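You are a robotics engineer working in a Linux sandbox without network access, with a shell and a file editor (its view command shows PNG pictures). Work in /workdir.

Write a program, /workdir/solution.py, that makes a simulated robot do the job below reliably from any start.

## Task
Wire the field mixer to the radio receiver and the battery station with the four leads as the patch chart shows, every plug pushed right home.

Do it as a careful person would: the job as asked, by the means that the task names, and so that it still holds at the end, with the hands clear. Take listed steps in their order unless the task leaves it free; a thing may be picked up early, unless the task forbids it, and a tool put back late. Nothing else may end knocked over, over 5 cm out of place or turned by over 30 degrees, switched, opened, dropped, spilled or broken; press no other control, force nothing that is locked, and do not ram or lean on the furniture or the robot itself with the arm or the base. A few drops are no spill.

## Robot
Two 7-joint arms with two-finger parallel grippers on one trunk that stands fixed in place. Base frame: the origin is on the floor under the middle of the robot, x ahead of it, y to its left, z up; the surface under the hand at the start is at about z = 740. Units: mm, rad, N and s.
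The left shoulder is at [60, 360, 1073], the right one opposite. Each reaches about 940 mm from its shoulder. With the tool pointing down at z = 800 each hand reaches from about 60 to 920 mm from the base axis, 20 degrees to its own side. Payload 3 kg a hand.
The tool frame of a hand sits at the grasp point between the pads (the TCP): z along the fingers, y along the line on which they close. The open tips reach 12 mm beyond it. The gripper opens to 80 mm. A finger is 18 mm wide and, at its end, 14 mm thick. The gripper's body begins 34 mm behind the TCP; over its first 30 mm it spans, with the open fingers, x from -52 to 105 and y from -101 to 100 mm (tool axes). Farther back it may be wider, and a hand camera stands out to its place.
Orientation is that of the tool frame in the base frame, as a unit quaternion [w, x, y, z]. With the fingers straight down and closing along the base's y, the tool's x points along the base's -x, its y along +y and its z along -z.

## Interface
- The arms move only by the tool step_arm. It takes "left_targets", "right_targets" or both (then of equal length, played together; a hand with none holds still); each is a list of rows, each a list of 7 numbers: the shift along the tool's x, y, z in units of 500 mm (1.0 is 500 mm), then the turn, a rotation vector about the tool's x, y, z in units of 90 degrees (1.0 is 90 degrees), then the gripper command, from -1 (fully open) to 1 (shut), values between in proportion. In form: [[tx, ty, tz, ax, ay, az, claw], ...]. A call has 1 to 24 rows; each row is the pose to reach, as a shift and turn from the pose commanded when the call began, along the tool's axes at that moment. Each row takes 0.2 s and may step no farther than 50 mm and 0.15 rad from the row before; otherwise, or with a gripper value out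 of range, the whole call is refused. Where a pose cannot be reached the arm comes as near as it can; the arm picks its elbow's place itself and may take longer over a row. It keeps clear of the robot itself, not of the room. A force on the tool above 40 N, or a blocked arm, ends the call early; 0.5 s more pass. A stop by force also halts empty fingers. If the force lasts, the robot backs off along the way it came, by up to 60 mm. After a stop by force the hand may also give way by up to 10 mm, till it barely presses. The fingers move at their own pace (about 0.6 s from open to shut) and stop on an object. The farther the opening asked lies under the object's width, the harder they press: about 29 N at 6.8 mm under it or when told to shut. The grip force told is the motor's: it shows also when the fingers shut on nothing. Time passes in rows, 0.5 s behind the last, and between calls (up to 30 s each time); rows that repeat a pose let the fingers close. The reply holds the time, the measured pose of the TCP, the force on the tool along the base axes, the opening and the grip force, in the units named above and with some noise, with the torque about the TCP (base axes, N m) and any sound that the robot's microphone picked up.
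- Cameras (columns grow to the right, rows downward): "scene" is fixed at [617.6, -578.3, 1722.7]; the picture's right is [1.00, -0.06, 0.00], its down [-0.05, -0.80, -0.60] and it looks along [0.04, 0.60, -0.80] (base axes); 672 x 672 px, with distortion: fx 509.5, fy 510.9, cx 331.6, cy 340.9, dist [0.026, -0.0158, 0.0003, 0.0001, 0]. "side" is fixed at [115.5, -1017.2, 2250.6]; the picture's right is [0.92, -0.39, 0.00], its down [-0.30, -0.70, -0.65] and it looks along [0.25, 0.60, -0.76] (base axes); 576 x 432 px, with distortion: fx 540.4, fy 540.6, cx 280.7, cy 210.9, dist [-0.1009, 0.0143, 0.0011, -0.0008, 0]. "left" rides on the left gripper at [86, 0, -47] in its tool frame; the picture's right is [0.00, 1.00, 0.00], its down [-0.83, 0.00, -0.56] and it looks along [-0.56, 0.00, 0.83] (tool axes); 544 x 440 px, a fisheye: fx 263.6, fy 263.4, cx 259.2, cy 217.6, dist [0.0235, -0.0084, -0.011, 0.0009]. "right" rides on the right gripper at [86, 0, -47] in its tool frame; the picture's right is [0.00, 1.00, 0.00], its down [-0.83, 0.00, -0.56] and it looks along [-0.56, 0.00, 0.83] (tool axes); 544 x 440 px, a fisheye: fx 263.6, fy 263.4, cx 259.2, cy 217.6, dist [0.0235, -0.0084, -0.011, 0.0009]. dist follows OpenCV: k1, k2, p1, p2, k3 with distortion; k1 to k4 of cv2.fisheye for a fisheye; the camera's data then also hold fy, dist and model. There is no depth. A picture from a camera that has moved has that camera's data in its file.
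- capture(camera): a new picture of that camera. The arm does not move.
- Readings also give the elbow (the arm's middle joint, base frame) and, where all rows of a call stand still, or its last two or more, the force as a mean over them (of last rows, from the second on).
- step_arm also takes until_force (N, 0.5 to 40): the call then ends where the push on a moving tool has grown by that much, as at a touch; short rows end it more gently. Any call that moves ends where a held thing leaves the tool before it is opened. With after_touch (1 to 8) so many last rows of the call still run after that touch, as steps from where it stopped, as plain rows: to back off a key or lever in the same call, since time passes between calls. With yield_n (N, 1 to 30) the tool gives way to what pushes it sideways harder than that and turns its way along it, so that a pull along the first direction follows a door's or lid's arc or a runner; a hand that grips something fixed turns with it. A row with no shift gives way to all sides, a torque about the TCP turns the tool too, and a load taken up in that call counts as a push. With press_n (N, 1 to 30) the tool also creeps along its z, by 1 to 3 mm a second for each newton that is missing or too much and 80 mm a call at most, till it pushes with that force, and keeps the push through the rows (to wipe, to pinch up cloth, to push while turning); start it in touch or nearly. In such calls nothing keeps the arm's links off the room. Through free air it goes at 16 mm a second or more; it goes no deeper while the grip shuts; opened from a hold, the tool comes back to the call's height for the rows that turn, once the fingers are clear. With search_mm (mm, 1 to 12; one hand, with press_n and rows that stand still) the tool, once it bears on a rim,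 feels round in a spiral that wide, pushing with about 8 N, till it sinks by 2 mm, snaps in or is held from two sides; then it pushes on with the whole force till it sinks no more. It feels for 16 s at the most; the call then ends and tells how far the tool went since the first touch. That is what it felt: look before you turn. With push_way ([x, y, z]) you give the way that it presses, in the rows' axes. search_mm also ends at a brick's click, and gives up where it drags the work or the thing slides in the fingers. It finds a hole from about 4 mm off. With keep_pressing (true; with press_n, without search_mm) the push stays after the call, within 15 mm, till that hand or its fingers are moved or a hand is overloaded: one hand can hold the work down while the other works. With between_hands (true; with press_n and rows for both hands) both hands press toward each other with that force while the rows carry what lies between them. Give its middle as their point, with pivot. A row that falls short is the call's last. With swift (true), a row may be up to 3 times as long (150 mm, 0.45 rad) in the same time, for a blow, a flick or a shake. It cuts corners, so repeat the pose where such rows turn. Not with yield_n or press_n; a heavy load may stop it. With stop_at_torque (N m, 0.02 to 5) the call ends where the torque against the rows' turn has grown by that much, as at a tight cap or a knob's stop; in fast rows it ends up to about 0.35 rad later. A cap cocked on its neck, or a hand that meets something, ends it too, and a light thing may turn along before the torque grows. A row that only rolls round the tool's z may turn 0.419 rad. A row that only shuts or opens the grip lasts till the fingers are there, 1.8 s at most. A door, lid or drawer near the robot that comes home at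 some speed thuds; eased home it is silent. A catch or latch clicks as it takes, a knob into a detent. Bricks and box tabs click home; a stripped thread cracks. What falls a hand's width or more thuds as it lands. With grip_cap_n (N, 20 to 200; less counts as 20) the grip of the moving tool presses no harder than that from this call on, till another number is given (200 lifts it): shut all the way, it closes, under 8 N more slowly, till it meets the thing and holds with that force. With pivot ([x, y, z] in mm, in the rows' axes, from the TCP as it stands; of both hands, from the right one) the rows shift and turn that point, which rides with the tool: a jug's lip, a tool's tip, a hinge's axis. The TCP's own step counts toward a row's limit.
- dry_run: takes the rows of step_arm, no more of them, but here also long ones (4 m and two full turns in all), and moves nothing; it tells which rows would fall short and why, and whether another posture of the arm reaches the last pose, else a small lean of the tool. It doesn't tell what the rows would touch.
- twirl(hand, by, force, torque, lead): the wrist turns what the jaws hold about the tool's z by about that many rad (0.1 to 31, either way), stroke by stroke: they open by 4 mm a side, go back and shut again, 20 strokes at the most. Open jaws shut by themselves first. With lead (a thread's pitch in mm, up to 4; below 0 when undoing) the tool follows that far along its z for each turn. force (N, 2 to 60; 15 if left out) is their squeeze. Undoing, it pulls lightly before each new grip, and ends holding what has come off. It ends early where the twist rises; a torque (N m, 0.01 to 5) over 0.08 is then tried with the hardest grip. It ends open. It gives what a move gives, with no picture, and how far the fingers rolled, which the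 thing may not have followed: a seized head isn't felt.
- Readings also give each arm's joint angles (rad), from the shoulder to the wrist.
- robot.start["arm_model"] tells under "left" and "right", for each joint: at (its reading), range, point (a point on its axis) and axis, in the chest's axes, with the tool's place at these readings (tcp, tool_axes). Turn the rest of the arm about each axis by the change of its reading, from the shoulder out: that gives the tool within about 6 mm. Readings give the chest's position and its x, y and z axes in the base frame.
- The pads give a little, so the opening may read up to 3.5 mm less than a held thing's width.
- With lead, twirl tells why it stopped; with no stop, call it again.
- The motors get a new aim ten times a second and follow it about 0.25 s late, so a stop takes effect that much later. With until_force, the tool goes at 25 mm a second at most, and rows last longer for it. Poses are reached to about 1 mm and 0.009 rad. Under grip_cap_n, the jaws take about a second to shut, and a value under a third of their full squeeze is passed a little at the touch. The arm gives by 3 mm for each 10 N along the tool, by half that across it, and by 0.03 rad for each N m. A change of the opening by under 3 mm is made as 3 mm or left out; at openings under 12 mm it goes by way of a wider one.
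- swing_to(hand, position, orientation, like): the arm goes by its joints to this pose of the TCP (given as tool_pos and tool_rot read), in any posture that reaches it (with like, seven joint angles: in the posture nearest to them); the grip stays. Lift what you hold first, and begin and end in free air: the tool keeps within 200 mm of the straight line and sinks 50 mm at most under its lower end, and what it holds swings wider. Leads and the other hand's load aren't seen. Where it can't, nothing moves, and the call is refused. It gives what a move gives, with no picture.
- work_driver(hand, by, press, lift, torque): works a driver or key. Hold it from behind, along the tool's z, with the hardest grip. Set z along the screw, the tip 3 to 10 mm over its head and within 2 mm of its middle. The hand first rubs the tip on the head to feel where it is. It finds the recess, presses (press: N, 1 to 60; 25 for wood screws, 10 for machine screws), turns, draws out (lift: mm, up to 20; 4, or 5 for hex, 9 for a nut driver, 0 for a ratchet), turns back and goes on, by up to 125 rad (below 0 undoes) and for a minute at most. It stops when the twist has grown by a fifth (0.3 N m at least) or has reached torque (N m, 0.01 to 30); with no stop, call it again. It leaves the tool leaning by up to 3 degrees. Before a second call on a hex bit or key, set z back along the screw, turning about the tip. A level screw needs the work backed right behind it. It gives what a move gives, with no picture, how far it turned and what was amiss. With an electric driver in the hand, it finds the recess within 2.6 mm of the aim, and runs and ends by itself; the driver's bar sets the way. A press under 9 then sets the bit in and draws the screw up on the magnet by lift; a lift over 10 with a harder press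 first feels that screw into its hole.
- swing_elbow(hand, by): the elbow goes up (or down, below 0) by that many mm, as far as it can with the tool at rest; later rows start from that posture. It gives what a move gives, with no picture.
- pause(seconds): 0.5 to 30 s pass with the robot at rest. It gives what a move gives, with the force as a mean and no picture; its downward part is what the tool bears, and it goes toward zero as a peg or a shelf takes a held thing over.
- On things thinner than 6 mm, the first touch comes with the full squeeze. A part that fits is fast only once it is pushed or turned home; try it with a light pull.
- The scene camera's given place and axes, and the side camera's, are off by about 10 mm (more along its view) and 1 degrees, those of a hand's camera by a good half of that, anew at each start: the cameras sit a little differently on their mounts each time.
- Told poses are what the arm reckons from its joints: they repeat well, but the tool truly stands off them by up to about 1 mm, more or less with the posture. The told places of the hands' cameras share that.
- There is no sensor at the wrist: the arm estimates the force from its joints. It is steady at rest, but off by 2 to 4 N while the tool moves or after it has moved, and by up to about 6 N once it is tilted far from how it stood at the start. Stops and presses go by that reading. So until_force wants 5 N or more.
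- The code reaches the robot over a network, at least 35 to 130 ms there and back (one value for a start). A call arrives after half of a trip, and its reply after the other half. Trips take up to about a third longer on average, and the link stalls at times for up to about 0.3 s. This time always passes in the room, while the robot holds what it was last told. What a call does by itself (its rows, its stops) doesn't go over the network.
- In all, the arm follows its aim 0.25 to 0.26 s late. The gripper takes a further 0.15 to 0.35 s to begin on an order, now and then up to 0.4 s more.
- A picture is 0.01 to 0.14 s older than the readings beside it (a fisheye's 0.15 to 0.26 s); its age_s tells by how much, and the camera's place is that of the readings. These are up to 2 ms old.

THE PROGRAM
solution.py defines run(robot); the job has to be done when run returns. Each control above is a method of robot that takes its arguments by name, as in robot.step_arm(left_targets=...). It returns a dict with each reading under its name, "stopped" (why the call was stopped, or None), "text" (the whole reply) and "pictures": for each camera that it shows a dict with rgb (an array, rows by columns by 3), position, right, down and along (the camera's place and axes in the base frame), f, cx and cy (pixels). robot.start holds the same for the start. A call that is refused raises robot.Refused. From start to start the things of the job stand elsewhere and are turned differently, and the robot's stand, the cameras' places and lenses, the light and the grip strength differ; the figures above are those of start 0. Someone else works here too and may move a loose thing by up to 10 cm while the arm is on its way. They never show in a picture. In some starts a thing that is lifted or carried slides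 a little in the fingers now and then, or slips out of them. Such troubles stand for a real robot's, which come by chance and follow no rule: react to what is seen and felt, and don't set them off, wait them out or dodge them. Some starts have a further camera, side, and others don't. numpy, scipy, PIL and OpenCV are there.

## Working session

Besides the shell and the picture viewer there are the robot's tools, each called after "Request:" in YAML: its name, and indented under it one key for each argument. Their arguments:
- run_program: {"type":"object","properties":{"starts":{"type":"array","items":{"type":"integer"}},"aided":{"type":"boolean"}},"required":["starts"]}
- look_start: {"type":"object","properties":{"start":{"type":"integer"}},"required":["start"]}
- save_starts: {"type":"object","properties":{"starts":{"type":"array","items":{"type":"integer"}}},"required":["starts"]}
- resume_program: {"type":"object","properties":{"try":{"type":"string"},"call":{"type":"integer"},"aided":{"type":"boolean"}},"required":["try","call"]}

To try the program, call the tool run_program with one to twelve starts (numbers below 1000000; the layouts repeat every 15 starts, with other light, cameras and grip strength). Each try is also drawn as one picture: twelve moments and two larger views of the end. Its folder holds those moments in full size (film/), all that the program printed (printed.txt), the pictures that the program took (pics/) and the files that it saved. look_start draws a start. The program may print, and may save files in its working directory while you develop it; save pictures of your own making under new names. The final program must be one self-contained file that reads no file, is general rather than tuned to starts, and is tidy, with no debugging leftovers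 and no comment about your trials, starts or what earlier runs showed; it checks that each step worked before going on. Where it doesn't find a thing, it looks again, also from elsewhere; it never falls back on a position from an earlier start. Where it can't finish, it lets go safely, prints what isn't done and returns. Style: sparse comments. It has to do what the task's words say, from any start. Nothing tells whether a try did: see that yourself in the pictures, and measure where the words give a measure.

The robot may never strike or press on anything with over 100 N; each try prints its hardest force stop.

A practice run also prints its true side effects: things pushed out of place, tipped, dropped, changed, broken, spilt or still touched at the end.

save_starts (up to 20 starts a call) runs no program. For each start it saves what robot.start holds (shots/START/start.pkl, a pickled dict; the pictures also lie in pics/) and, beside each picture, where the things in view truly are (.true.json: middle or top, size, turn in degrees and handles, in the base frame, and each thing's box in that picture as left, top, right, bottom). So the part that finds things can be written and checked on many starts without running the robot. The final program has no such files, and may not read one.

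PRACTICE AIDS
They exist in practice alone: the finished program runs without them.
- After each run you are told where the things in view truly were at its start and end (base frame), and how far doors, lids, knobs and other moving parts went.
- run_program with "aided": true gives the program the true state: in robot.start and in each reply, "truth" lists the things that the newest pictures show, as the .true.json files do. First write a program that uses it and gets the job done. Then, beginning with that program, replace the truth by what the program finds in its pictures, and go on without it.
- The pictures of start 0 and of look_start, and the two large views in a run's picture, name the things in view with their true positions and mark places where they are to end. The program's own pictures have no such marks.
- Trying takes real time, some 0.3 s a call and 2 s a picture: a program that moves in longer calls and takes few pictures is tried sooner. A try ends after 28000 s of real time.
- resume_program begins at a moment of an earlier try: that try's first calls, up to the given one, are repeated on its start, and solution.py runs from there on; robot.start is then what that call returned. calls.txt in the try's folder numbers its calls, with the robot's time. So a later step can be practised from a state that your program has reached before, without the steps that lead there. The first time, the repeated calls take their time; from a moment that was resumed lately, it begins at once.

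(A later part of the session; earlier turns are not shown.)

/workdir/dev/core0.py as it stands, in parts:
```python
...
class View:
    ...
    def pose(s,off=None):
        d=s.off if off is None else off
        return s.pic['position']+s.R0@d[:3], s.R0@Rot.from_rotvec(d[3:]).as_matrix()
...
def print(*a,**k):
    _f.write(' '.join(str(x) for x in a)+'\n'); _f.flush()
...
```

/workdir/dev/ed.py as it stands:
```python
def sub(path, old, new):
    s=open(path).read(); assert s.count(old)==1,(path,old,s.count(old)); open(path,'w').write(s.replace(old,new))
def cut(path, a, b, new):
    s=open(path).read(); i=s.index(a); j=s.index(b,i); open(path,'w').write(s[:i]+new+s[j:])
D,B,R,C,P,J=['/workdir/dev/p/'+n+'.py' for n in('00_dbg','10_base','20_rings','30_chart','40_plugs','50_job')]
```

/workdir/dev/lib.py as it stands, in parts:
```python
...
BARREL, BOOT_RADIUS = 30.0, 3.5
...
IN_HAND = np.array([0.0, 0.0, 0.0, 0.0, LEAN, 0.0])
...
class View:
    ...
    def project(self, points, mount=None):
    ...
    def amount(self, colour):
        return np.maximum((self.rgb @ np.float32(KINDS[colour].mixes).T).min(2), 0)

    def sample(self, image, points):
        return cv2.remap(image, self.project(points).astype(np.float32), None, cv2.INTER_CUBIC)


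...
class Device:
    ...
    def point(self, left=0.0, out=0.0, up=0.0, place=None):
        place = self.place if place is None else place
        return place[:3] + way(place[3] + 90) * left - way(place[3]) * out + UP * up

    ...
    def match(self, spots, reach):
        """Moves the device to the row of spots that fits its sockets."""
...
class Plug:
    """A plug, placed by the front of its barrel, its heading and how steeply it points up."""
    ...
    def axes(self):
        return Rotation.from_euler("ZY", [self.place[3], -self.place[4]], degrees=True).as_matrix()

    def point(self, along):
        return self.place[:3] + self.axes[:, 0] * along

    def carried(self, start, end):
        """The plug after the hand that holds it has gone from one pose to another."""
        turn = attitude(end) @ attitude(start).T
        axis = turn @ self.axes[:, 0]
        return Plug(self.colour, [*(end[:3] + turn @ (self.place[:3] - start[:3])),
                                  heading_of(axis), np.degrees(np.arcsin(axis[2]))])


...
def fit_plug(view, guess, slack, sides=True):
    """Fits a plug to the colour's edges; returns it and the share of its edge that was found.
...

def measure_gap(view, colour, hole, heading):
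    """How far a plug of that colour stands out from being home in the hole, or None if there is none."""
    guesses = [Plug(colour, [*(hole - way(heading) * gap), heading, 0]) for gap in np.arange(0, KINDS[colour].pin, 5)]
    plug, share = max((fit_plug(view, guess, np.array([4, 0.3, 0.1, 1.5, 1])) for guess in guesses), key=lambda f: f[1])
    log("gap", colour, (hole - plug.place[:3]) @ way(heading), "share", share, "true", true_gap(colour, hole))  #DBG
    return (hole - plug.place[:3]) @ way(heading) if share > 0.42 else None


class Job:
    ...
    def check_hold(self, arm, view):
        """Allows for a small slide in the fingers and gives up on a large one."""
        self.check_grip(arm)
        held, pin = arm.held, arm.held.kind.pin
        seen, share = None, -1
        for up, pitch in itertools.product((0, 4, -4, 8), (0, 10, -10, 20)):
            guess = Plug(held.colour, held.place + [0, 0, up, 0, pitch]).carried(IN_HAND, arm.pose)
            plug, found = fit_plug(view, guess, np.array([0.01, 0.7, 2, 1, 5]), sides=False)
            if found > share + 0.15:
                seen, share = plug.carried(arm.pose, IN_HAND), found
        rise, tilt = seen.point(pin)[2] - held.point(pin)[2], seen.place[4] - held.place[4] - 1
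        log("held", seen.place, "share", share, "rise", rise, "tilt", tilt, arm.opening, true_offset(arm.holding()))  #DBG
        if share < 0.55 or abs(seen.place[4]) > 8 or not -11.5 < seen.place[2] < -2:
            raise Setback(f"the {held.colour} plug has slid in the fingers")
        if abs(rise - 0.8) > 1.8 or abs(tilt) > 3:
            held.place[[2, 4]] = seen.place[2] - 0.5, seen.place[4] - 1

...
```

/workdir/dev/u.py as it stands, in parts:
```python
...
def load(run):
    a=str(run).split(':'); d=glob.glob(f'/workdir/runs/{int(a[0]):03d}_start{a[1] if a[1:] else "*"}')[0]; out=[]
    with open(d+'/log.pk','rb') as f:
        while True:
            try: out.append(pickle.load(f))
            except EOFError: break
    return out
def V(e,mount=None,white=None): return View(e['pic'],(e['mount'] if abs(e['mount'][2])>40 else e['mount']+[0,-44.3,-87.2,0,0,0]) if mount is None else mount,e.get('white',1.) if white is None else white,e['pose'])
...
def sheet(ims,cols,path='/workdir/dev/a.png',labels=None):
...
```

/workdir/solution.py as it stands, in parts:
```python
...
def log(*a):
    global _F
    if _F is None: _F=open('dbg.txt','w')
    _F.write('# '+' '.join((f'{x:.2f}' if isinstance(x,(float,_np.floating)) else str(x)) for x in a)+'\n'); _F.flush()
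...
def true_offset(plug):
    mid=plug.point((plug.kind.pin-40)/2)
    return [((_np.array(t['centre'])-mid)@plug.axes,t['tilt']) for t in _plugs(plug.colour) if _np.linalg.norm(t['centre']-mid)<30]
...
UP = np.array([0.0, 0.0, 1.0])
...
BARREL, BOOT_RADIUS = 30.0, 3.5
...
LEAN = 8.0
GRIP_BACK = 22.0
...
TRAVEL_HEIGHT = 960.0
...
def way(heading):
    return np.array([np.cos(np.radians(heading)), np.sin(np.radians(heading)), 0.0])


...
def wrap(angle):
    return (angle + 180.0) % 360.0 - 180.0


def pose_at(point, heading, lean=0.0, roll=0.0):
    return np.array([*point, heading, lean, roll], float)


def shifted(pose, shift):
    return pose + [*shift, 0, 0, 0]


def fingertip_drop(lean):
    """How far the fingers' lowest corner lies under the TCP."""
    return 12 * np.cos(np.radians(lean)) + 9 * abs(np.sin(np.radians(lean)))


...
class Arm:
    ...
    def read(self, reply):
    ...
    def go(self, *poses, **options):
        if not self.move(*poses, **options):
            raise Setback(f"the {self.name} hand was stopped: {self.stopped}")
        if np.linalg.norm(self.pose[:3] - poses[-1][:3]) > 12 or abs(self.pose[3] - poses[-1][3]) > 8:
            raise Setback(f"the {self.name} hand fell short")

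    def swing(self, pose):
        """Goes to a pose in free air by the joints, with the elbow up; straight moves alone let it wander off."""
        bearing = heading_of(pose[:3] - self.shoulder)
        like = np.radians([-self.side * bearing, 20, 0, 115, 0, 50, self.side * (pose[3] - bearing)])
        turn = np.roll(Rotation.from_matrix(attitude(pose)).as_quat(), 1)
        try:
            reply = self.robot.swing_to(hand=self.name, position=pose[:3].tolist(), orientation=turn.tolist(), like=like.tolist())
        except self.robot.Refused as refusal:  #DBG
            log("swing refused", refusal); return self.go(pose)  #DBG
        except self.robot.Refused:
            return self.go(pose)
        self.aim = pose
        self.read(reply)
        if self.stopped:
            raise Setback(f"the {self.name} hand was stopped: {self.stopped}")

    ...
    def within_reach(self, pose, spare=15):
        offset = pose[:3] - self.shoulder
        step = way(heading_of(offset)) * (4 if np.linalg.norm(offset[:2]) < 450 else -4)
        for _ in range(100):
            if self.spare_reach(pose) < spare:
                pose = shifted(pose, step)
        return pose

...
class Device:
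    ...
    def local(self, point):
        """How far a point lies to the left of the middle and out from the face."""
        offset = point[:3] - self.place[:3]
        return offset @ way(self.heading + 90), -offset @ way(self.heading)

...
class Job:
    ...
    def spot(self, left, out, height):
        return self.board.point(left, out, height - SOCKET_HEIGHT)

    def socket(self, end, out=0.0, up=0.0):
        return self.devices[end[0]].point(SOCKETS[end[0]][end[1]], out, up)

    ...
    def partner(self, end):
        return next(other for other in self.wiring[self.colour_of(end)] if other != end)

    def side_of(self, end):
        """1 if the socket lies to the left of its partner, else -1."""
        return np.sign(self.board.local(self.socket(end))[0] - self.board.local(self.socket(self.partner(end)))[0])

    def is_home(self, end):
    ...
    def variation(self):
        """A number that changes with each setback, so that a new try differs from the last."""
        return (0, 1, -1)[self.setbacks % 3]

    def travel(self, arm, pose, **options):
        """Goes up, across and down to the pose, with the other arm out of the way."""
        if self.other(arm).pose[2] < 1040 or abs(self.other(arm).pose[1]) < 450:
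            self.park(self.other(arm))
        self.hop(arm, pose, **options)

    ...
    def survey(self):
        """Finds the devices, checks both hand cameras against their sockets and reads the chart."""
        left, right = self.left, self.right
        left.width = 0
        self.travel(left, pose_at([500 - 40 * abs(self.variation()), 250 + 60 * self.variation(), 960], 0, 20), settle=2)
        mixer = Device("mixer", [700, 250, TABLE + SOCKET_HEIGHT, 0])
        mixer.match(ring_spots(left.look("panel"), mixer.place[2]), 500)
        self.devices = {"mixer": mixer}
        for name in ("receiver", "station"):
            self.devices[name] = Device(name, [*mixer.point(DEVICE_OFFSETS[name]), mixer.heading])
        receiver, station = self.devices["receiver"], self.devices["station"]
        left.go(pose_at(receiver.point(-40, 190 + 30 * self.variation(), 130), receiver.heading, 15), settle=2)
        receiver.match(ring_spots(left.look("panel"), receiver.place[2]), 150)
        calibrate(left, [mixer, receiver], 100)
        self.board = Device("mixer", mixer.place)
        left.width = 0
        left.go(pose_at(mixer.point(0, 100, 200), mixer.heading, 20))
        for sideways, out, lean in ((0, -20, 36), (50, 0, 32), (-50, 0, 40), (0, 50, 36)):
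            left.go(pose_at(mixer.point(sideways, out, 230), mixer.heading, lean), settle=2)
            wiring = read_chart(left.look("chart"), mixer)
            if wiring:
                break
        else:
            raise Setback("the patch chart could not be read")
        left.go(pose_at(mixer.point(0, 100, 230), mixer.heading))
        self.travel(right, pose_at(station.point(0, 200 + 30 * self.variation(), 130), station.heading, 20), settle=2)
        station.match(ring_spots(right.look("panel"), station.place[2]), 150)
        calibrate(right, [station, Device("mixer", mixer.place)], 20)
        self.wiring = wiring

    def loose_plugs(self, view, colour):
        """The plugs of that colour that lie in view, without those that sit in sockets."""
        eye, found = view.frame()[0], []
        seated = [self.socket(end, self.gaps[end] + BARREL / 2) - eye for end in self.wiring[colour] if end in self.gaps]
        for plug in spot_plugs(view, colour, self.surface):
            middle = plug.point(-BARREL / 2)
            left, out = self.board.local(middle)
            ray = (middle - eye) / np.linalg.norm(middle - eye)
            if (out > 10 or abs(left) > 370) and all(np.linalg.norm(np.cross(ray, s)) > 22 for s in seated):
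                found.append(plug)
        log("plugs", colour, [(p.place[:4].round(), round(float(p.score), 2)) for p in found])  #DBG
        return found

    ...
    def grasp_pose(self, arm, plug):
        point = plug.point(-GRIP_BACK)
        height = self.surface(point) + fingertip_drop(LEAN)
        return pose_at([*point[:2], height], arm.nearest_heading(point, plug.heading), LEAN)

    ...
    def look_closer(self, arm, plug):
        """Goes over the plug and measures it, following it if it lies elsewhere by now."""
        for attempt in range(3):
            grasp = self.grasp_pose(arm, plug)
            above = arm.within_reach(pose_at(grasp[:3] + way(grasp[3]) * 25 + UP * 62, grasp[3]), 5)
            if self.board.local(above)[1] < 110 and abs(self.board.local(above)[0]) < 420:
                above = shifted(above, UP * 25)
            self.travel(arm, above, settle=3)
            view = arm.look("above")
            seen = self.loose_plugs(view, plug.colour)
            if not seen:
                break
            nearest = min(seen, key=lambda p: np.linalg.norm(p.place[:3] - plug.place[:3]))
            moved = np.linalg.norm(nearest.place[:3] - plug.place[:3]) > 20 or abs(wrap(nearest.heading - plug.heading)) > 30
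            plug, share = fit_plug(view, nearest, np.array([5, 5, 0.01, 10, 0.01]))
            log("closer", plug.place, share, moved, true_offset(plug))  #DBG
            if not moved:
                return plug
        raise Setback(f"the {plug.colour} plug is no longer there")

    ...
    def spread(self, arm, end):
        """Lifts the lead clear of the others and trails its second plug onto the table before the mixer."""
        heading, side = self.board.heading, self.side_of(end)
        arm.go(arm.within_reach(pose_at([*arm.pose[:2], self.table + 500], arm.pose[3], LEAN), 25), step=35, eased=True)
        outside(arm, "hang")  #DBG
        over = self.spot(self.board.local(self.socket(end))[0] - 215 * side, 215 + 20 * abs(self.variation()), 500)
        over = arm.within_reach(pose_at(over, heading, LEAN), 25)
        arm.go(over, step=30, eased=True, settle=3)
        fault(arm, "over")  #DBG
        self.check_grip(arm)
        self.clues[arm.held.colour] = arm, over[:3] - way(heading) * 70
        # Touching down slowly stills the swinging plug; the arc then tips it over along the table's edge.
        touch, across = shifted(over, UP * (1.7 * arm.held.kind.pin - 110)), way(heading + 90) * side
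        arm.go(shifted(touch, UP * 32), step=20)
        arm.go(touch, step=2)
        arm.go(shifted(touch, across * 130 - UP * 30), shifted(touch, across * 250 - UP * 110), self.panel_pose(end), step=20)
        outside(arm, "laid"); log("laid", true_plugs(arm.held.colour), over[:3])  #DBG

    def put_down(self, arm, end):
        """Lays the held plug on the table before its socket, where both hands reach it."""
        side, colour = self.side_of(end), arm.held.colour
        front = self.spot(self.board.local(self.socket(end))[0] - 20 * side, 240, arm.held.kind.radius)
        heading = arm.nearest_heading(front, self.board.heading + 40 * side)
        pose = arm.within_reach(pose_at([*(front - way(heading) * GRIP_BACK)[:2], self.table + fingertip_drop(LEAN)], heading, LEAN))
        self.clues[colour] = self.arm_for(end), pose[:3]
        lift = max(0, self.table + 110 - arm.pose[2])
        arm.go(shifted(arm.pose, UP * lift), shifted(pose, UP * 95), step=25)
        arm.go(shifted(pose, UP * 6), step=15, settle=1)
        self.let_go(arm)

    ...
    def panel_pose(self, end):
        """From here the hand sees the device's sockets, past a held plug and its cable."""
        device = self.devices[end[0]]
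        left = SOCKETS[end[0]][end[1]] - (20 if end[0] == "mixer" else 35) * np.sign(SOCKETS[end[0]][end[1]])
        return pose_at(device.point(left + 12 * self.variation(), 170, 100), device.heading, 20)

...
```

View /workdir/dev/a.png

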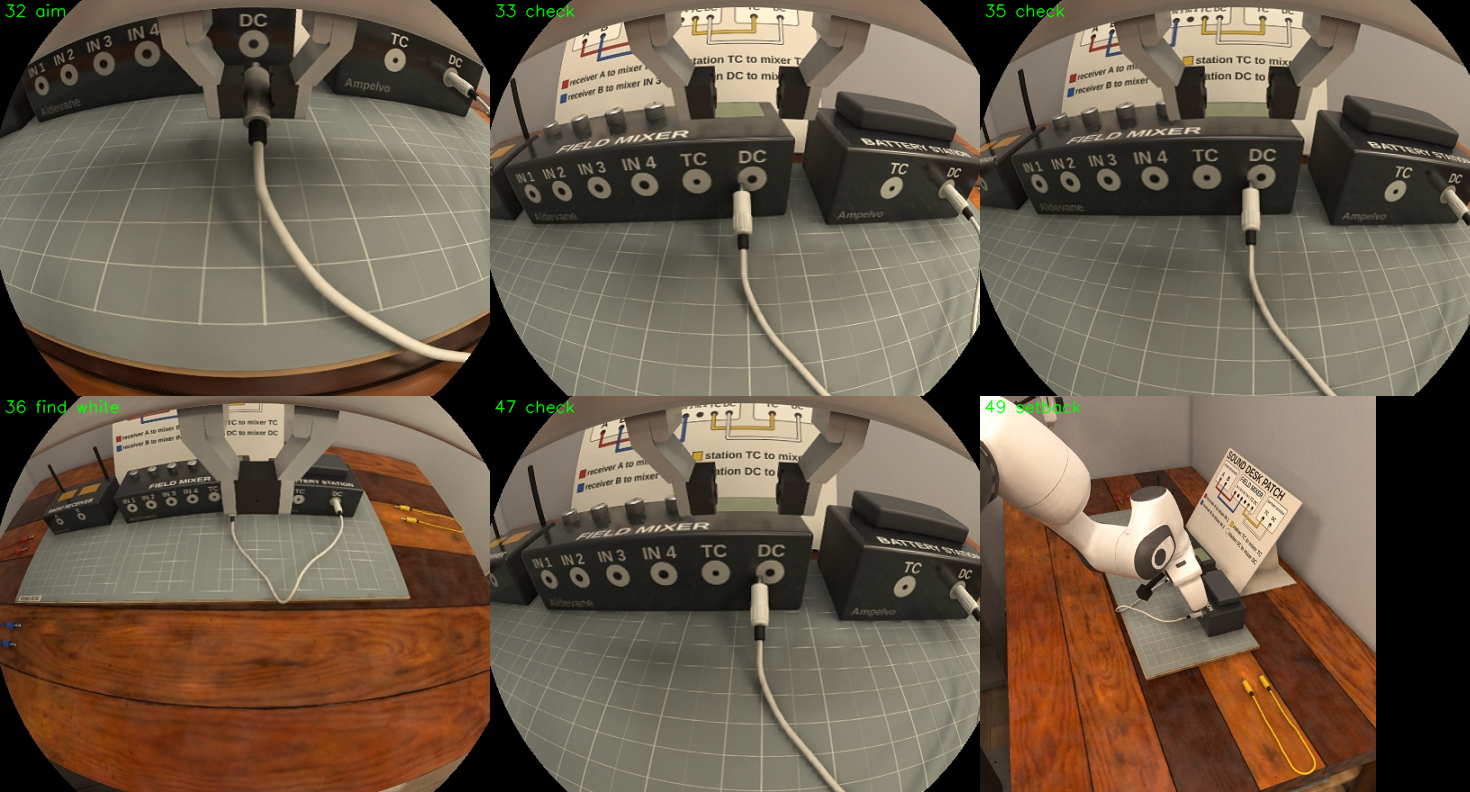

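```bash
cd /workdir; cat > dev/held.py <<'E'
import sys,glob,re,numpy as np
rows=[]
for run in sys.argv[1:]:
  for d in sorted(glob.glob(f'runs/{run}_start*')):
    cur=None
    for l in open(d+'/dbg.txt'):
        if l.startswith('# held0'): h0=np.array(re.search(r'\[(.*?)\]',l).group(1).split(),float); spread=0
        elif l.startswith('# laid'): spread=1
        elif l.startswith('# plugs'): col=l.split()[2]
        elif l.startswith('# pic'): n=int(l.split()[2])
        elif l.startswith('# held '):
            p=np.array(re.search(r'\[(.*?)\]',l).group(1).split(),float); m=re.search(r'share (\S+) rise (\S+) tilt (\S+)',l)
            cur=dict(d=d[5:8]+':'+d[14:],n=n,col=col,spread=spread,dz=p[2]-h0[2],z=p[2],pitch=p[4],share=float(m[1]),rise=float(m[2]),enter=None,res='',search=0); rows.append(cur)
        elif cur and l.startswith('# search'): cur['search']=1
        elif cur and re.match(r'# push -?\d',l): cur['enter']=float(l.split()[2])
        elif cur and l.startswith('# twisted'): cur['res']=l.split()[2]+('*' if 'True' in l else ''); cur=None
        elif cur and l.startswith('# SETBACK'): cur['res']='setback'; cur=None
import pickle; pickle.dump(rows,open('/workdir/dev/held.pk','wb'))
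for col in ('white','yellow','blue','red'):
  for sp in (0,1):
    r=[x for x in rows if x['col']==col and x['spread']==sp and x['res']!='setback']
    q=lambda k:np.percentile([x[k] for x in r if x[k] is not None],[0,5,50,95,100]).round(1)
    print(col,sp,len(r),'dz',q('dz'),'pitch',q('pitch'),'enter',q('enter'))
for x in rows:
    if x['search'] or x['res']=='setback' or abs(x['dz']-0.8)>2.3 or not -1.5<x['pitch']<6: print(x['d'],x['n'],x['col'],x['spread'],'dz %.1f pitch %.1f rise %.1f share %.2f'%(x['dz'],x['pitch'],x['rise'],x['share']),x['enter'],x['search'],x['res'])
E
python dev/held.py 036 038 039 043
```

```text
white 0 47 dz [-2.  -0.4  0.9  2.3  4.4] pitch [-6.1 -0.9  1.6  4.2  5.6] enter [3.  3.3 4.6 6.8 7. ]
white 1 56 dz [-1.  -0.9  0.1  4.7  5.5] pitch [-4.8  0.6  1.9  6.   7.8] enter [3.4 3.5 4.5 6.4 7.2]
yellow 0 46 dz [-1.7 -0.8  0.6  1.7  2.9] pitch [-2.  -0.3  1.5  4.1  7.2] enter [ 3.5  4.6  5.5  7.7 12.8]
yellow 1 48 dz [-2.  -1.3 -0.1  1.8  5.5] pitch [-4.  -3.6  1.   5.6  7.5] enter [ 4.6  4.8  5.4  6.7 11.9]
blue 0 46 dz [-1.9 -0.7  0.2  1.2  1.8] pitch [-0.3  0.5  1.2  2.2  5.2] enter [11.  11.1 11.6 12.5 19.2]
blue 1 47 dz [-1.4 -0.8  0.2  1.8  5.2] pitch [-4.  -2.6  1.6  6.6  7.1] enter [10.  10.5 11.4 12.8 27.8]
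red 0 46 dz [-0.9 -0.6  0.1  1.1  1.4] pitch [-0.9  0.6  1.2  3.1  5.1] enter [10.7 11.  11.7 12.2 12.9]
red 1 47 dz [-3.2 -0.8  0.2  1.1  4.4] pitch [-4.5  0.6  1.4  5.9  6.6] enter [10.4 10.8 11.6 12.9 13.6]
036:45 32 white 0 dz -0.2 pitch 1.0 rise 0.0 share 0.88 None 0 setback
036:45 49 white 1 dz 4.4 pitch 1.3 rise 0.5 share 0.94 3.86 0 5*
036:45 99 red 1 dz 4.4 pitch 1.9 rise 1.3 share 1.00 11.87 0 8*
036:46 47 yellow 0 dz 2.9 pitch 7.2 rise 4.7 share 0.69 5.65 0 6*
036:46 54 blue 1 dz 1.5 pitch 6.9 rise 5.1 share 0.94 11.4 0 11*
036:54 32 white 0 dz 1.3 pitch 2.2 rise 1.7 share 0.88 None 0 setback
036:54 42 white 1 dz 4.4 pitch 2.1 rise 0.4 share 0.88 4.5 0 4*
036:54 55 white 1 dz 5.1 pitch 0.8 rise 0.5 share 0.94 3.94 0 4*
036:59 25 white 1 dz 1.8 pitch 9.6 rise 3.4 share 0.88 None 0 setback
036:59 32 white 1 dz 0.8 pitch 2.8 rise 1.3 share 0.94 None 0 setback
036:59 76 blue 1 dz 5.2 pitch 7.1 rise 5.1 share 0.94 11.72 0 9*
036:59 88 red 1 dz -0.6 pitch 1.3 rise 0.0 share 1.00 12.99 1 8*
036:66 32 white 1 dz 4.7 pitch 2.8 rise 0.6 share 0.94 None 0 
036:66 33 white 1 dz 4.7 pitch 2.8 rise 0.6 share 0.94 4.63 0 4*
036:66 40 white 1 dz 5.5 pitch 2.9 rise 1.1 share 0.94 4.54 0 5*
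036:66 55 yellow 1 dz -0.3 pitch 0.9 rise -0.1 share 0.94 6.84 1 4*
036:67 53 white 1 dz -0.2 pitch -4.8 rise -1.0 share 0.94 4.24 0 6*
036:71 48 yellow 1 dz 5.5 pitch 2.0 rise 1.0 share 0.88 5.22 0 7*
036:71 55 yellow 1 dz 5.4 pitch 1.8 rise 0.8 share 0.88 5.4 0 5*
038:2031 40 yellow 1 dz 2.8 pitch 8.4 rise 4.8 share 0.94 None 0 setback
038:2031 47 yellow 1 dz -0.5 pitch -3.9 rise -1.5 share 0.94 5.08 0 4*
038:4057 39 yellow 1 dz -2.0 pitch 1.5 rise -1.7 share 1.00 5.48 0 5*
038:4057 53 blue 1 dz 1.7 pitch 8.1 rise 5.9 share 0.94 None 0 setback
038:4057 60 blue 1 dz -0.2 pitch -4.0 rise -2.3 share 0.94 10.25 0 7*
038:5061 25 white 1 dz 3.4 pitch 12.6 rise 5.5 share 0.88 None 0 setback
038:5061 45 yellow 1 dz 2.7 pitch 9.1 rise 4.9 share 0.81 None 0 setback
038:5061 52 yellow 1 dz -0.1 pitch -3.7 rise -1.0 share 0.94 4.58 0 5*
038:5061 59 yellow 0 dz -1.5 pitch -1.9 rise -1.9 share 0.94 5.09 0 4*
038:6072 54 blue 1 dz -1.4 pitch 1.3 rise -0.8 share 1.00 27.81 1 9*
038:6072 60 blue 0 dz -1.9 pitch 0.7 rise -1.5 share 1.00 12.28 0 9*
038:8094 39 yellow 1 dz -0.8 pitch 0.8 rise -0.6 share 1.00 5.74 1 4*
039:20010 40 yellow 1 dz -1.1 pitch 0.7 rise -1.0 share 0.88 11.92 1 6*
039:24004 41 white 1 dz 6.9 pitch 9.7 rise 3.9 share 0.94 None 0 setback
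039:24004 48 white 1 dz 2.0 pitch 6.6 rise 3.2 share 0.88 3.99 0 5*
039:30000 39 yellow 1 dz 2.9 pitch 11.6 rise 5.8 share 0.88 None 0 setback
039:30000 46 yellow 1 dz -0.4 pitch -3.4 rise -1.2 share 1.00 5.42 0 8*
039:30000 53 yellow 0 dz -1.7 pitch -0.4 rise -1.8 share 0.94 5.06 0 5*
039:30000 60 blue 1 dz 1.9 pitch 7.1 rise 5.6 share 0.94 11.68 0 10*
039:31006 40 yellow 1 dz 1.6 pitch 6.5 rise 3.2 share 0.94 5.59 0 4*
039:33003 39 yellow 1 dz 2.8 pitch 13.1 rise 6.0 share 1.00 None 0 setback
039:33003 46 yellow 1 dz -1.3 pitch -4.0 rise -2.3 share 0.94 4.87 0 6*
039:33003 63 blue 1 dz 0.6 pitch 10.6 rise 6.0 share 1.00 None 0 setback
039:33003 70 blue 1 dz -0.6 pitch -2.9 rise -2.1 share 0.94 11.13 0 8*
039:35009 56 blue 1 dz -1.9 pitch 18.8 rise 7.8 share 0.88 None 0 setback
039:35009 63 blue 1 dz -0.9 pitch 10.5 rise 4.5 share 1.00 None 0 setback
039:35009 70 blue 1 dz -0.8 pitch -2.1 rise -1.9 share 1.00 11.83 0 9*
039:35009 82 red 1 dz -3.2 pitch 6.6 rise 0.2 share 0.94 12.17 0 9*
043:24004 32 white 0 dz 4.4 pitch -3.6 rise 3.8 share 0.81 6.97 0 12
043:24004 69 white 1 dz 4.6 pitch 9.2 rise 3.1 share 0.88 None 0 setback
043:24004 79 white 1 dz -0.1 pitch -8.0 rise -1.6 share 0.88 None 0 setback
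043:24004 91 white 0 dz 1.2 pitch -6.1 rise 0.1 share 0.94 3.78 0 4*
043:24004 98 yellow 1 dz 2.2 pitch 10.1 rise 4.7 share 0.94 None 0 setback
043:24004 131 red 1 dz 0.7 pitch 6.7 rise 4.1 share 1.00 10.8 0 10*
043:33003 65 red 1 dz 0.2 pitch 6.4 rise 3.5 share 1.00 11.44 0 8*
043:35009 25 white 1 dz 0.0 pitch 7.8 rise 1.4 share 0.88 3.65 0 4*
043:35009 32 white 0 dz -2.0 pitch -1.3 rise -2.2 share 0.88 4.64 0 4*
043:35009 61 blue 0 dz 0.2 pitch 1.2 rise 0.8 share 0.94 12.95 1 8*
043:4057 55 blue 1 dz 1.8 pitch 9.6 rise 6.8 share 0.94 None 0 setback
043:4057 62 blue 1 dz 0.4 pitch -3.5 rise -1.4 share 0.94 11.34 0 8*
043:42014 46 yellow 0 dz -0.3 pitch 0.5 rise -0.2 share 0.94 12.75 1 5*
043:5061 25 white 1 dz 2.0 pitch 6.8 rise 3.1 share 0.88 3.73 0 4*
043:5061 40 yellow 1 dz 1.2 pitch 7.5 rise 3.1 share 0.94 4.92 0 5*
043:5061 66 red 1 dz 2.0 pitch 11.4 rise 7.9 share 1.00 None 0 setback
043:5061 73 red 1 dz -0.1 pitch -4.5 rise -2.4 share 1.00 11.37 0 11*
```

```bash
cd /workdir/dev; python build.py; cat > z.py <<'E'
from u import *
L=load('43:24004'); M=load('39:34009'); ims=[];lab=[]
def show(e,tag,held=(21.8,0,-7.3,0,0)):
    v=V(e); im=cv2.resize(e['pic']['rgb'],None,fx=4,fy=4,interpolation=cv2.INTER_CUBIC); im=np.clip(im*1.6,0,255).astype(np.uint8)
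    res=[]
    for slack,sides in (([0.01,0.7,2,1,5],False),([3,0.7,2,1,5],False)):
        best=None
        for up,pitch in itertools.product((0,4,-4,8),(0,10,-10,20)):
            g=Plug('white',np.array(held)+[0,0,up,0,pitch]).carried(IN_HAND,e['pose'])
            p,f=fit_plug(v,g,np.array(slack),sides=sides); res.append((round(f,2),p.carried(e['pose'],IN_HAND).place.round(1).tolist()))
            if best is None or f>best[1]+.15: best=p,f
        print(tag,slack[0],best[1].round(2),best[0].carried(e['pose'],IN_HAND).place.round(1))
        if slack[0]<1:
            for a,b,w in zip(*best[0].dbg):
                cv2.circle(im,tuple((b*4+2).astype(int)),2,(0,255,0),-1)
    c=v.project(e['pose'][:3]).astype(int)*4
    ims.append(im[c[1]-260:c[1]+180,c[0]-170:c[0]+170][::-1,::-1]); lab.append(tag)
show(L[32],'bad'); show(L[91],'91'); show(L[25],'25')
show([e for e in M if e['tag']=='aim'][1],'norm')
sheet(ims,4,labels=lab)
E
python z.py; grep -A3 "pic 30 above" ../runs/043_start24004/dbg.txt | cut -c1-100; awk '/pic 30 above/{on=1} /pic 32/{on=0} on&&/held0|lower|^t /' ../runs/043_start24004/dbg.txt | sed 's/q\[[^]]*\]//' | cut -c1-130
```

```text
bad 0.01 0.75 [21.8  0.7 -2.9  0.4 -3.8]
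bad 3 0.62 [24.6  0.5 -3.7  0.3 -1.9]
91 0.01 0.94 [21.7  0.7 -6.5 -0.3 -6.3]
91 3 0.94 [22.2  0.7 -6.6 -0.3 -6.2]
25 0.01 0.88 [21.8  0.9 -7.1  0.2  4. ]
25 3 0.88 [20.9  0.9 -6.8  0.2  3.7]
norm 0.01 0.88 [21.8  0.4 -6.3 -0.   4.1]
norm 3 0.88 [21.3  0.4 -6.1  0.   3.9]
# pic 30 above left
# plugs white [(array([458.,  94., 745.,  98.]), 0.99)]
# closer [457.83  92.31 745.28  98.46   0.  ] 0.94 False []
t 196.0 l [461.4   70.1  774.9   73.96   8.05  -0.18] e[ 0.33 -0.45  0.49] F[ 0.8  0.4 -0.7] op 32.9
t 196.0 l [461.4   70.1  774.9   73.96   8.05  -0.18] e[ 0.33 -0.45  0.49] F[ 0.8  0.4 -0.7] op 32.9  
t 197.6 l [461.4   70.2  757.    74.38   7.89  -0.23] e[ 0.33 -0.35 -0.41] F[-0.4  0.2  3.4] op 32.9  
t 199.7 l [461.3   70.9  754.    74.37   8.05  -0.21] e[ 0.23  0.35 -0.41] F[-1.3  1.6  3.8] op 32.9  
t 201.7 l [461.1   70.9  752.6   74.27   7.87  -0.06] e[0.03 0.35 0.69] F[-0.9  1.9  6.6] op 32.9  
t 203.6 l [461.4   70.8  752.5   74.35   7.84   0.1 ] e[0.33 0.25 3.09] F[-2.5  3.8 15. ] op 33.2  
t 204.6 l [461.2   70.8  752.7   74.27   8.03  -0.04] e[ 0.13  0.25 -1.  ] F[-1.7  1.9  5. ] op 33.2  
# lower 0.09 [ 0.13  0.25  0.29  0.07  0.03 -0.04] [-1.7  1.9  5. ] 
t 205.8 l [461.3   70.8  752.8   74.37   8.05  -0.21] e[ 0.23  0.25 -0.9 ] F[-1.1  1.6  4.6] op 10.8  
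# held0 [21.79  0.   -7.34  0.    0.  ] 10.80 213.85
t 207.1 l [467.3   79.1  802.5   74.28   7.96  -0.13] e[-0.25  0.49 -0.3 ] F[-0.6  2.   1.9] op 10.8  
t 210.7 l [548.1  121.9  891.1    0.92  20.17   0.07] e[ 0.64 -0.32  0.82] F[-2.4 -0.1  0.9] op 10.5  
t 211.6 l [548.   121.9  891.1    0.92  20.17   0.07] e[ 0.54 -0.32  0.82] F[-2.5 -0.1  0.9] op 10.5  ['left hand out of reach, ap
t 214.1 l [630.5  102.6  789.7   -0.01   7.68   0.12] e[-1.16 -0.73 -0.56] F[0.6 0.9 2.1] op 10.5  
```

View /workdir/dev/a.png

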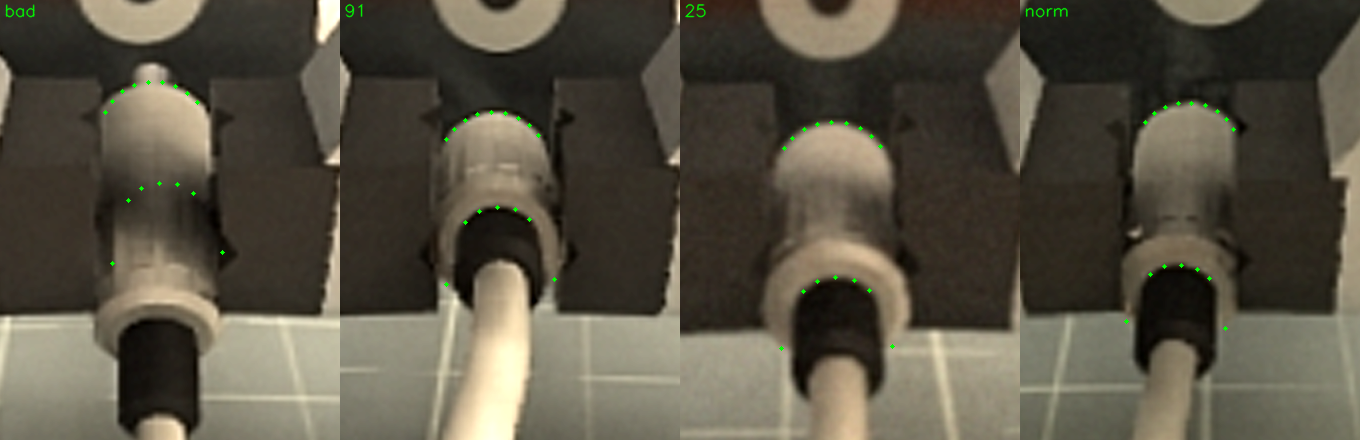

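```bash
cd /workdir/dev; cat > z2.py <<'E'
from u import *
import pickle,collections
rows=pickle.load(open('held.pk','rb')); by=collections.defaultdict(list)
for r in rows: by[r['d']].append(r)
out=[]
for d,rs in by.items():
    if d[:3]=='036': continue
    L=load(d)
    for r in rs:
        e=L[r['n']]; v=V(e); col=r['col']; am=v.amount(col); c=[]
        for up,pitch in itertools.product((0,4,-4,8),(0,10,-10,20)):
            g=Plug(col,[21.8,0,r['z']-r['dz']+up,0,pitch]).carried(IN_HAND,e['pose'])
            p,f=fit_plug(v,g,np.array([0.01,0.7,2,1,5]),sides=False)
            line=lambda a,rad:v.sample(am,p.point(np.array(a,float)[None,:,None])+p.axes[:,2]*rad)[0]
            boot=line(range(-39,-32),BOOT_RADIUS*.8); bar=line(range(-28,-1,2),p.kind.radius*.8)
            q=p.carried(e['pose'],IN_HAND).place
            c.append((f,boot.mean()/(bar.max()+.02),boot.max()/(bar.max()+.02),q[2],q[4]))
        out.append((r,np.array(c)))
pickle.dump(out,open('held2.pk','wb'))
E
time python z2.py; cat > z3.py <<'E'
import pickle,numpy as np
np.set_printoptions(precision=2,suppress=True)
out=pickle.load(open('held2.pk','rb')); bs={}
for r,c in out:
    k=np.argmin(np.abs(c[:,3]-r['z'])+np.abs(c[:,4]-r['pitch'])/3); bs.setdefault(r['col'],[]).append(c[k,1])
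    best,sc=None,-9
    for x in c:
        s=x[0]-x[1]
        if s>sc+.15: best,sc=x,s
    if abs(best[3]-r['z'])>.6 or abs(best[4]-r['pitch'])>2 or c[k,1]>.22: print(r['d'],r['n'],r['col'],r['res'],'was',c[k],'now',best)
for k,v in bs.items(): print(k,len(v),np.percentile(v,[0,50,95,99,100]))
E
python z3.py
```

```text
043:24004 32 white 12 was [ 0.75  0.32  0.34 -2.91 -3.75] now [ 0.75  0.14  0.15 -1.69 19.52]
043:35009 25 white 4* was [ 0.88  0.1   0.14 -7.83  7.81] now [ 0.75  0.07  0.09 -7.98  4.97]
white 79 [0.05 0.11 0.15 0.2  0.32]
yellow 75 [-0.    0.02  0.04  0.05  0.06]
blue 75 [-0.    0.    0.01  0.02  0.02]
red 71 [-0.    0.01  0.03  0.04  0.05]
real	1m27.920s
user	1m25.341s
sys	0m2.228s
```

```bash
cd /workdir/dev; python - <<'E'
from ed import *
sub(J,'''        seen, share = None, -1
''','''        seen, share, best = None, 0, -np.inf
''')
sub(J,'''            if found > share + 0.15:
                seen, share = plug.carried(arm.pose, IN_HAND), found
''','''            score = found - 2 * boot_tint(view, plug)
            if score > best + 0.15:
                seen, share, best = plug.carried(arm.pose, IN_HAND), found, score
''')
sub(P,'''def measure_gap(''','''def boot_tint(view, plug):
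    """How much of the barrel's colour shows where the plug's black boot should be."""
    boot, barrel = (view.sample(view.amount(plug.colour), plug.point(along[None, :, None]) + plug.axes[:, 2] * 0.8 * radius)
                    for along, radius in ((np.arange(-39, -32), BOOT_RADIUS), (np.arange(-28, -1), plug.kind.radius)))
    return boot.mean() / (barrel.max() + 0.02)


def measure_gap(''')
E
python build.py; cat > z4.py <<'E'
from u import *
import pickle,collections,types
rows=pickle.load(open('held.pk','rb')); by=collections.defaultdict(list)
for r in rows: by[r['d']].append(r)
got=[]; lib.log=lambda *a:got.append(a)
n=0
for d,rs in by.items():
    if d[:3]=='036': continue
    L=load(d)
    for r in rs:
        e=L[r['n']]; held=Plug(r['col'],[21.8,0,r['z']-r['dz'],0,0])
        arm=types.SimpleNamespace(held=held,pose=e['pose'],opening=e['opening'],holding=lambda:held)
        job=types.SimpleNamespace(check_grip=lambda a:None)
        try: Job.check_hold(job,arm,V(e)); res='ok'
        except Setback: res='setback'
        p=got[-1][1]; n+=1
        if (res=='setback')!=(r['res']=='setback') or abs(p[2]-r['z'])>.6 or abs(p[4]-r['pitch'])>2: print(r['d'],r['n'],r['col'],r['res'],r['z'],r['pitch'],'now',res,p)
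print(n)
E
python z4.py
```

```text
043:24004 32 white 12 -2.9 -3.57 now setback [20.59  0.6  -1.69  0.11 19.52]
043:24004 79 white setback -8.09 -8.01 now ok [21.65  0.79 -8.14 -0.04 -8.  ]
043:35009 25 white 4* -7.79 7.77 now ok [21.74 -0.19 -7.98  1.43  4.97]
300
```

```bash
cd /workdir/dev; python build.py final; cd ..; wc -l solution.py; grep -n "DBG\|log(\|outside\|fault\|truth\|MISAIM\|open(\|pickle\|\.dbg\|\.score" solution.py; python -m pyflakes solution.py 2>&1 | head; awk 'length>120{print FNR": "length}' solution.py; python - <<'E'
import ast,re
s=open('/workdir/solution.py').read(); t=ast.parse(s)
names=set()
for n in ast.walk(t):
    if isinstance(n,(ast.FunctionDef,ast.ClassDef)): names.add(n.name)
for n in t.body:
    if isinstance(n,ast.Assign):
        for x in ast.walk(n.targets[0]):
            if isinstance(x,ast.Name): names.add(x.id)
print([n for n in names if len(re.findall(r'\b'+n+r'\b',s))<2])
for f in ast.walk(t):
    if isinstance(f,ast.FunctionDef):
        st={x.id for x in ast.walk(f) if isinstance(x,ast.Name) and isinstance(x.ctx,ast.Store)}|{a.arg for a in f.args.args}
        ld={x.id for x in ast.walk(f) if isinstance(x,ast.Name) and isinstance(x.ctx,ast.Load)}
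        u=st-ld-{'_','self'}
        if u: print(f.name,u)
E
```

```text
1119 solution.py
python3.13: No module named pyflakes
185: 130
609: 124
690: 121
719: 121
776: 125
854: 126
861: 133
['run']
look_closer {'share', 'attempt'}
```

```bash
cd /workdir/dev; python - <<'E'
from ed import *
sub(B,'''            reply = self.robot.swing_to(hand=self.name, position=pose[:3].tolist(), orientation=turn.tolist(), like=like.tolist())
''','''            reply = self.robot.swing_to(hand=self.name, position=pose[:3].tolist(), orientation=turn.tolist(),
                                        like=like.tolist())
''')
cut(P,'''    boot, barrel = (view.sample(''','''def measure_gap(''','''    amount, up = view.amount(plug.colour), 0.8 * plug.axes[:, 2]
    boot = view.sample(amount, plug.point(np.arange(-39, -32)[None, :, None]) + up * BOOT_RADIUS)
    barrel = view.sample(amount, plug.point(np.arange(-28, -1)[None, :, None]) + up * plug.kind.radius)
    return boot.mean() / (barrel.max() + 0.02)


''')
sub(J,'''        self.travel(left, pose_at([500 - 40 * abs(self.variation()), 250 + 60 * self.variation(), 960], 0, 20), settle=2)
''','''        lookout = [500 - 40 * abs(self.variation()), 250 + 60 * self.variation(), TRAVEL_HEIGHT]
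        self.travel(left, pose_at(lookout, 0, 20), settle=2)
''')
sub(J,'''        seated = [self.socket(end, self.gaps[end] + BARREL / 2) - eye for end in self.wiring[colour] if end in self.gaps]
''','''        seated = [self.socket(end, self.gaps[end] + BARREL / 2) - eye
                  for end in self.wiring[colour] if end in self.gaps]
''')
sub(J,'''        for attempt in range(3):
            grasp = self.grasp_pose(arm, plug)''','''        for _ in range(3):
            grasp = self.grasp_pose(arm, plug)''')
sub(J,'''            moved = np.linalg.norm(nearest.place[:3] - plug.place[:3]) > 20 or abs(wrap(nearest.heading - plug.heading)) > 30
            plug, share = fit_plug(view, nearest, np.array([5, 5, 0.01, 10, 0.01]))
            log("closer", plug.place, share, moved, true_offset(plug))  #DBG
''','''            change = nearest.place - plug.place
            moved = np.linalg.norm(change[:3]) > 20 or abs(wrap(change[3])) > 30
            plug, _ = fit_plug(view, nearest, np.array([5, 5, 0.01, 10, 0.01]))
            log("closer", plug.place, _, moved, true_offset(plug))  #DBG
''')
sub(J,'''        over = self.spot(self.board.local(self.socket(end))[0] - 215 * side, 215 + 20 * abs(self.variation()), 500)
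''','''        over = self.spot(self.left_of(end) - 215 * side, 215 + 20 * abs(self.variation()), 500)
''')
sub(J,'''        arm.go(shifted(touch, across * 130 - UP * 30), shifted(touch, across * 250 - UP * 110), self.panel_pose(end), step=20)
''','''        arc = shifted(touch, across * 130 - UP * 30), shifted(touch, across * 250 - UP * 110)
        arm.go(*arc, self.panel_pose(end), step=20)
''')
sub(J,'''        front = self.spot(self.board.local(self.socket(end))[0] - 20 * side, 240, arm.held.kind.radius)
''','''        front = self.spot(self.left_of(end) - 20 * side, 240, fingertip_drop(LEAN))
''')
sub(J,'''        pose = arm.within_reach(pose_at([*(front - way(heading) * GRIP_BACK)[:2], self.table + fingertip_drop(LEAN)], heading, LEAN))
''','''        pose = arm.within_reach(pose_at(front - way(heading) * GRIP_BACK, heading, LEAN))
''')
sub(J,'''    def side_of(self, end):
        """1 if the socket lies to the left of its partner, else -1."""
        return np.sign(self.board.local(self.socket(end))[0] - self.board.local(self.socket(self.partner(end)))[0])
''','''    def left_of(self, end):
        return self.board.local(self.socket(end))[0]

    def side_of(self, end):
        """1 if the socket lies to the left of its partner, else -1."""
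        return np.sign(self.left_of(end) - self.left_of(self.partner(end)))
''')
E
python build.py final; cd ..; awk 'length>120{print FNR": "length}' solution.py; sed -n '/^class Job/,/def survey/p' solution.py | head -30; sed -n '/def advance/,$p' solution.py
```

```text
class Job:
    def __init__(self, robot):
        self.left, self.right = Arm(robot, "left"), Arm(robot, "right")
        self.mishaps = (Setback, robot.Refused)
        self.board, self.devices, self.wiring = None, {}, {}
        self.gaps, self.snaps, self.misses = {}, collections.Counter(), collections.Counter()
        self.clues, self.turned = {}, set()
        self.setbacks = 0

    @property
    def table(self):
        return self.board.place[2] - SOCKET_HEIGHT if self.board else TABLE

    def surface(self, point):
        if point is None:
            return self.table
        left, out = self.board.local(point)
        return self.table + BOARD_THICKNESS * (abs(left) < 400 and -110 < out < 181)

    def spot(self, left, out, height):
        return self.board.point(left, out, height - SOCKET_HEIGHT)

    def socket(self, end, out=0.0, up=0.0):
        return self.devices[end[0]].point(SOCKETS[end[0]][end[1]], out, up)

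    def colour_of(self, end):
        return next(colour for colour, ends in self.wiring.items() if end in ends)

    def partner(self, end):
        return next(other for other in self.wiring[self.colour_of(end)] if other != end)
    def advance(self, end):
        """Takes the next step towards getting a plug home in that socket."""
        if end in self.gaps:
            return self.push_home(end)
        arm, colour = self.arm_for(end), self.colour_of(end)
        helper, first = self.other(arm), self.partner(end) not in self.gaps
        if self.misses[colour] >= 2 and not first:
            self.misses[colour] = 0
            return self.lay_afresh(self.partner(end))
        self.misses[colour] += 1
        plugs = sorted(self.find(colour, end), key=lambda p: -self.spare_for(arm, p))
        plug = plugs[(self.misses[colour] - 1) % len(plugs)]
        awkward = not (first or colour in self.turned or self.leaves_untwisted(arm, plug, end))
        if self.spare_for(helper, plug) > 0 and (
                self.spare_for(arm, plug) < 0 or awkward and self.leaves_untwisted(helper, plug, end)):
            self.pick(helper, plug)
            self.put_down(helper, end)
            self.turned.add(colour)
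        elif self.spare_for(arm, plug) < 0:
            self.rake(max((arm, helper), key=lambda a: self.spare_for(a, plug)), plug)
        else:
            self.pick(arm, plug)
            if first:
                self.spread(arm, end)
            self.insert(arm, end)

    def recover(self):
        """Empties the hands and lifts them."""
        for arm in (self.left, self.right):
            try:
                if arm.held and arm.opening <= 1.5:
                    self.clues[arm.held.colour] = arm, arm.pose[:3] - way(arm.pose[3]) * 40
                elif arm.held:
                    self.set_aside(arm)
            except self.mishaps as mishap:
                print(f"Setback: {mishap}.")
            if arm.held or arm.pose[2] < self.table + 110:
                arm.held = None
                arm.grip(24)
                arm.move(arm.within_reach(shifted(arm.pose, UP * 70), 0), step=15)

    def set_aside(self, arm):
        """Lays the held plug down, unless it sits in a socket."""
        ends = self.wiring[arm.held.colour]
        end = min(ends, key=lambda end: np.linalg.norm(self.socket(end) - arm.pose[:3]))
        near = np.linalg.norm(self.socket(end) - arm.pose[:3]) < 100
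        if near and end in self.gaps:
            return self.let_go(arm)
        if near and arm.pose[2] > self.table + 35:
            arm.move(shifted(arm.pose, way(arm.pose[3]) * -50), step=10)
        self.put_down(arm, next((e for e in self.missing() if e in ends and e not in self.gaps), end))

    def attempt(self, step, *arguments):
        try:
            step(*arguments)
            return True
        except self.mishaps as mishap:
            print(f"Setback: {mishap}.")
            self.setbacks += 1
            self.recover()
            return False

    def missing(self):
        """The sockets that still want a plug home, in the order of work."""
        order = [sorted(self.wiring[colour], key=lambda end: end[0] == "mixer") for colour in KINDS if self.wiring]
        return [end for ends in order for end in ends if not self.is_home(end)]

    def wire(self):
        tries = collections.Counter()
        while max(self.left.time, self.right.time) < TIME_LIMIT:
            ends = [end for end in self.missing() if tries[end] < 10]
            if not ends:
                break
            tries[ends[0]] += 1
            self.attempt(self.advance, ends[0])


def run(robot):
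    job = Job(robot)
    for _ in range(5):
        if not job.wiring:
            job.attempt(job.survey)
    for _ in range(3 if job.wiring else 0):
        job.wire()
        if job.attempt(job.inspect_all) and not job.missing():
            break
    for arm in (job.left, job.right):
        job.attempt(job.park, arm)
    if not job.wiring:
        print("Not done: the devices or the patch chart could not be made out, so no lead is plugged in.")
    for device, socket in job.missing():
        print(f"Not done: the {job.colour_of((device, socket))} plug is not home in the {device}'s socket {socket}.")
```

```bash
cd /workdir; cp solution.py dev/final_1.py; md5sum solution.py; python -c "
print([s%15 for s in (100005,111001,122012,133008,144004,155015,166011,177007,188018,199014,210010,221021)])"
```

```text
cb8ead751c22bcebe42f5e7938c3a8f6  solution.py
[0, 1, 2, 3, 4, 5, 6, 7, 8, 9, 10, 11]
```

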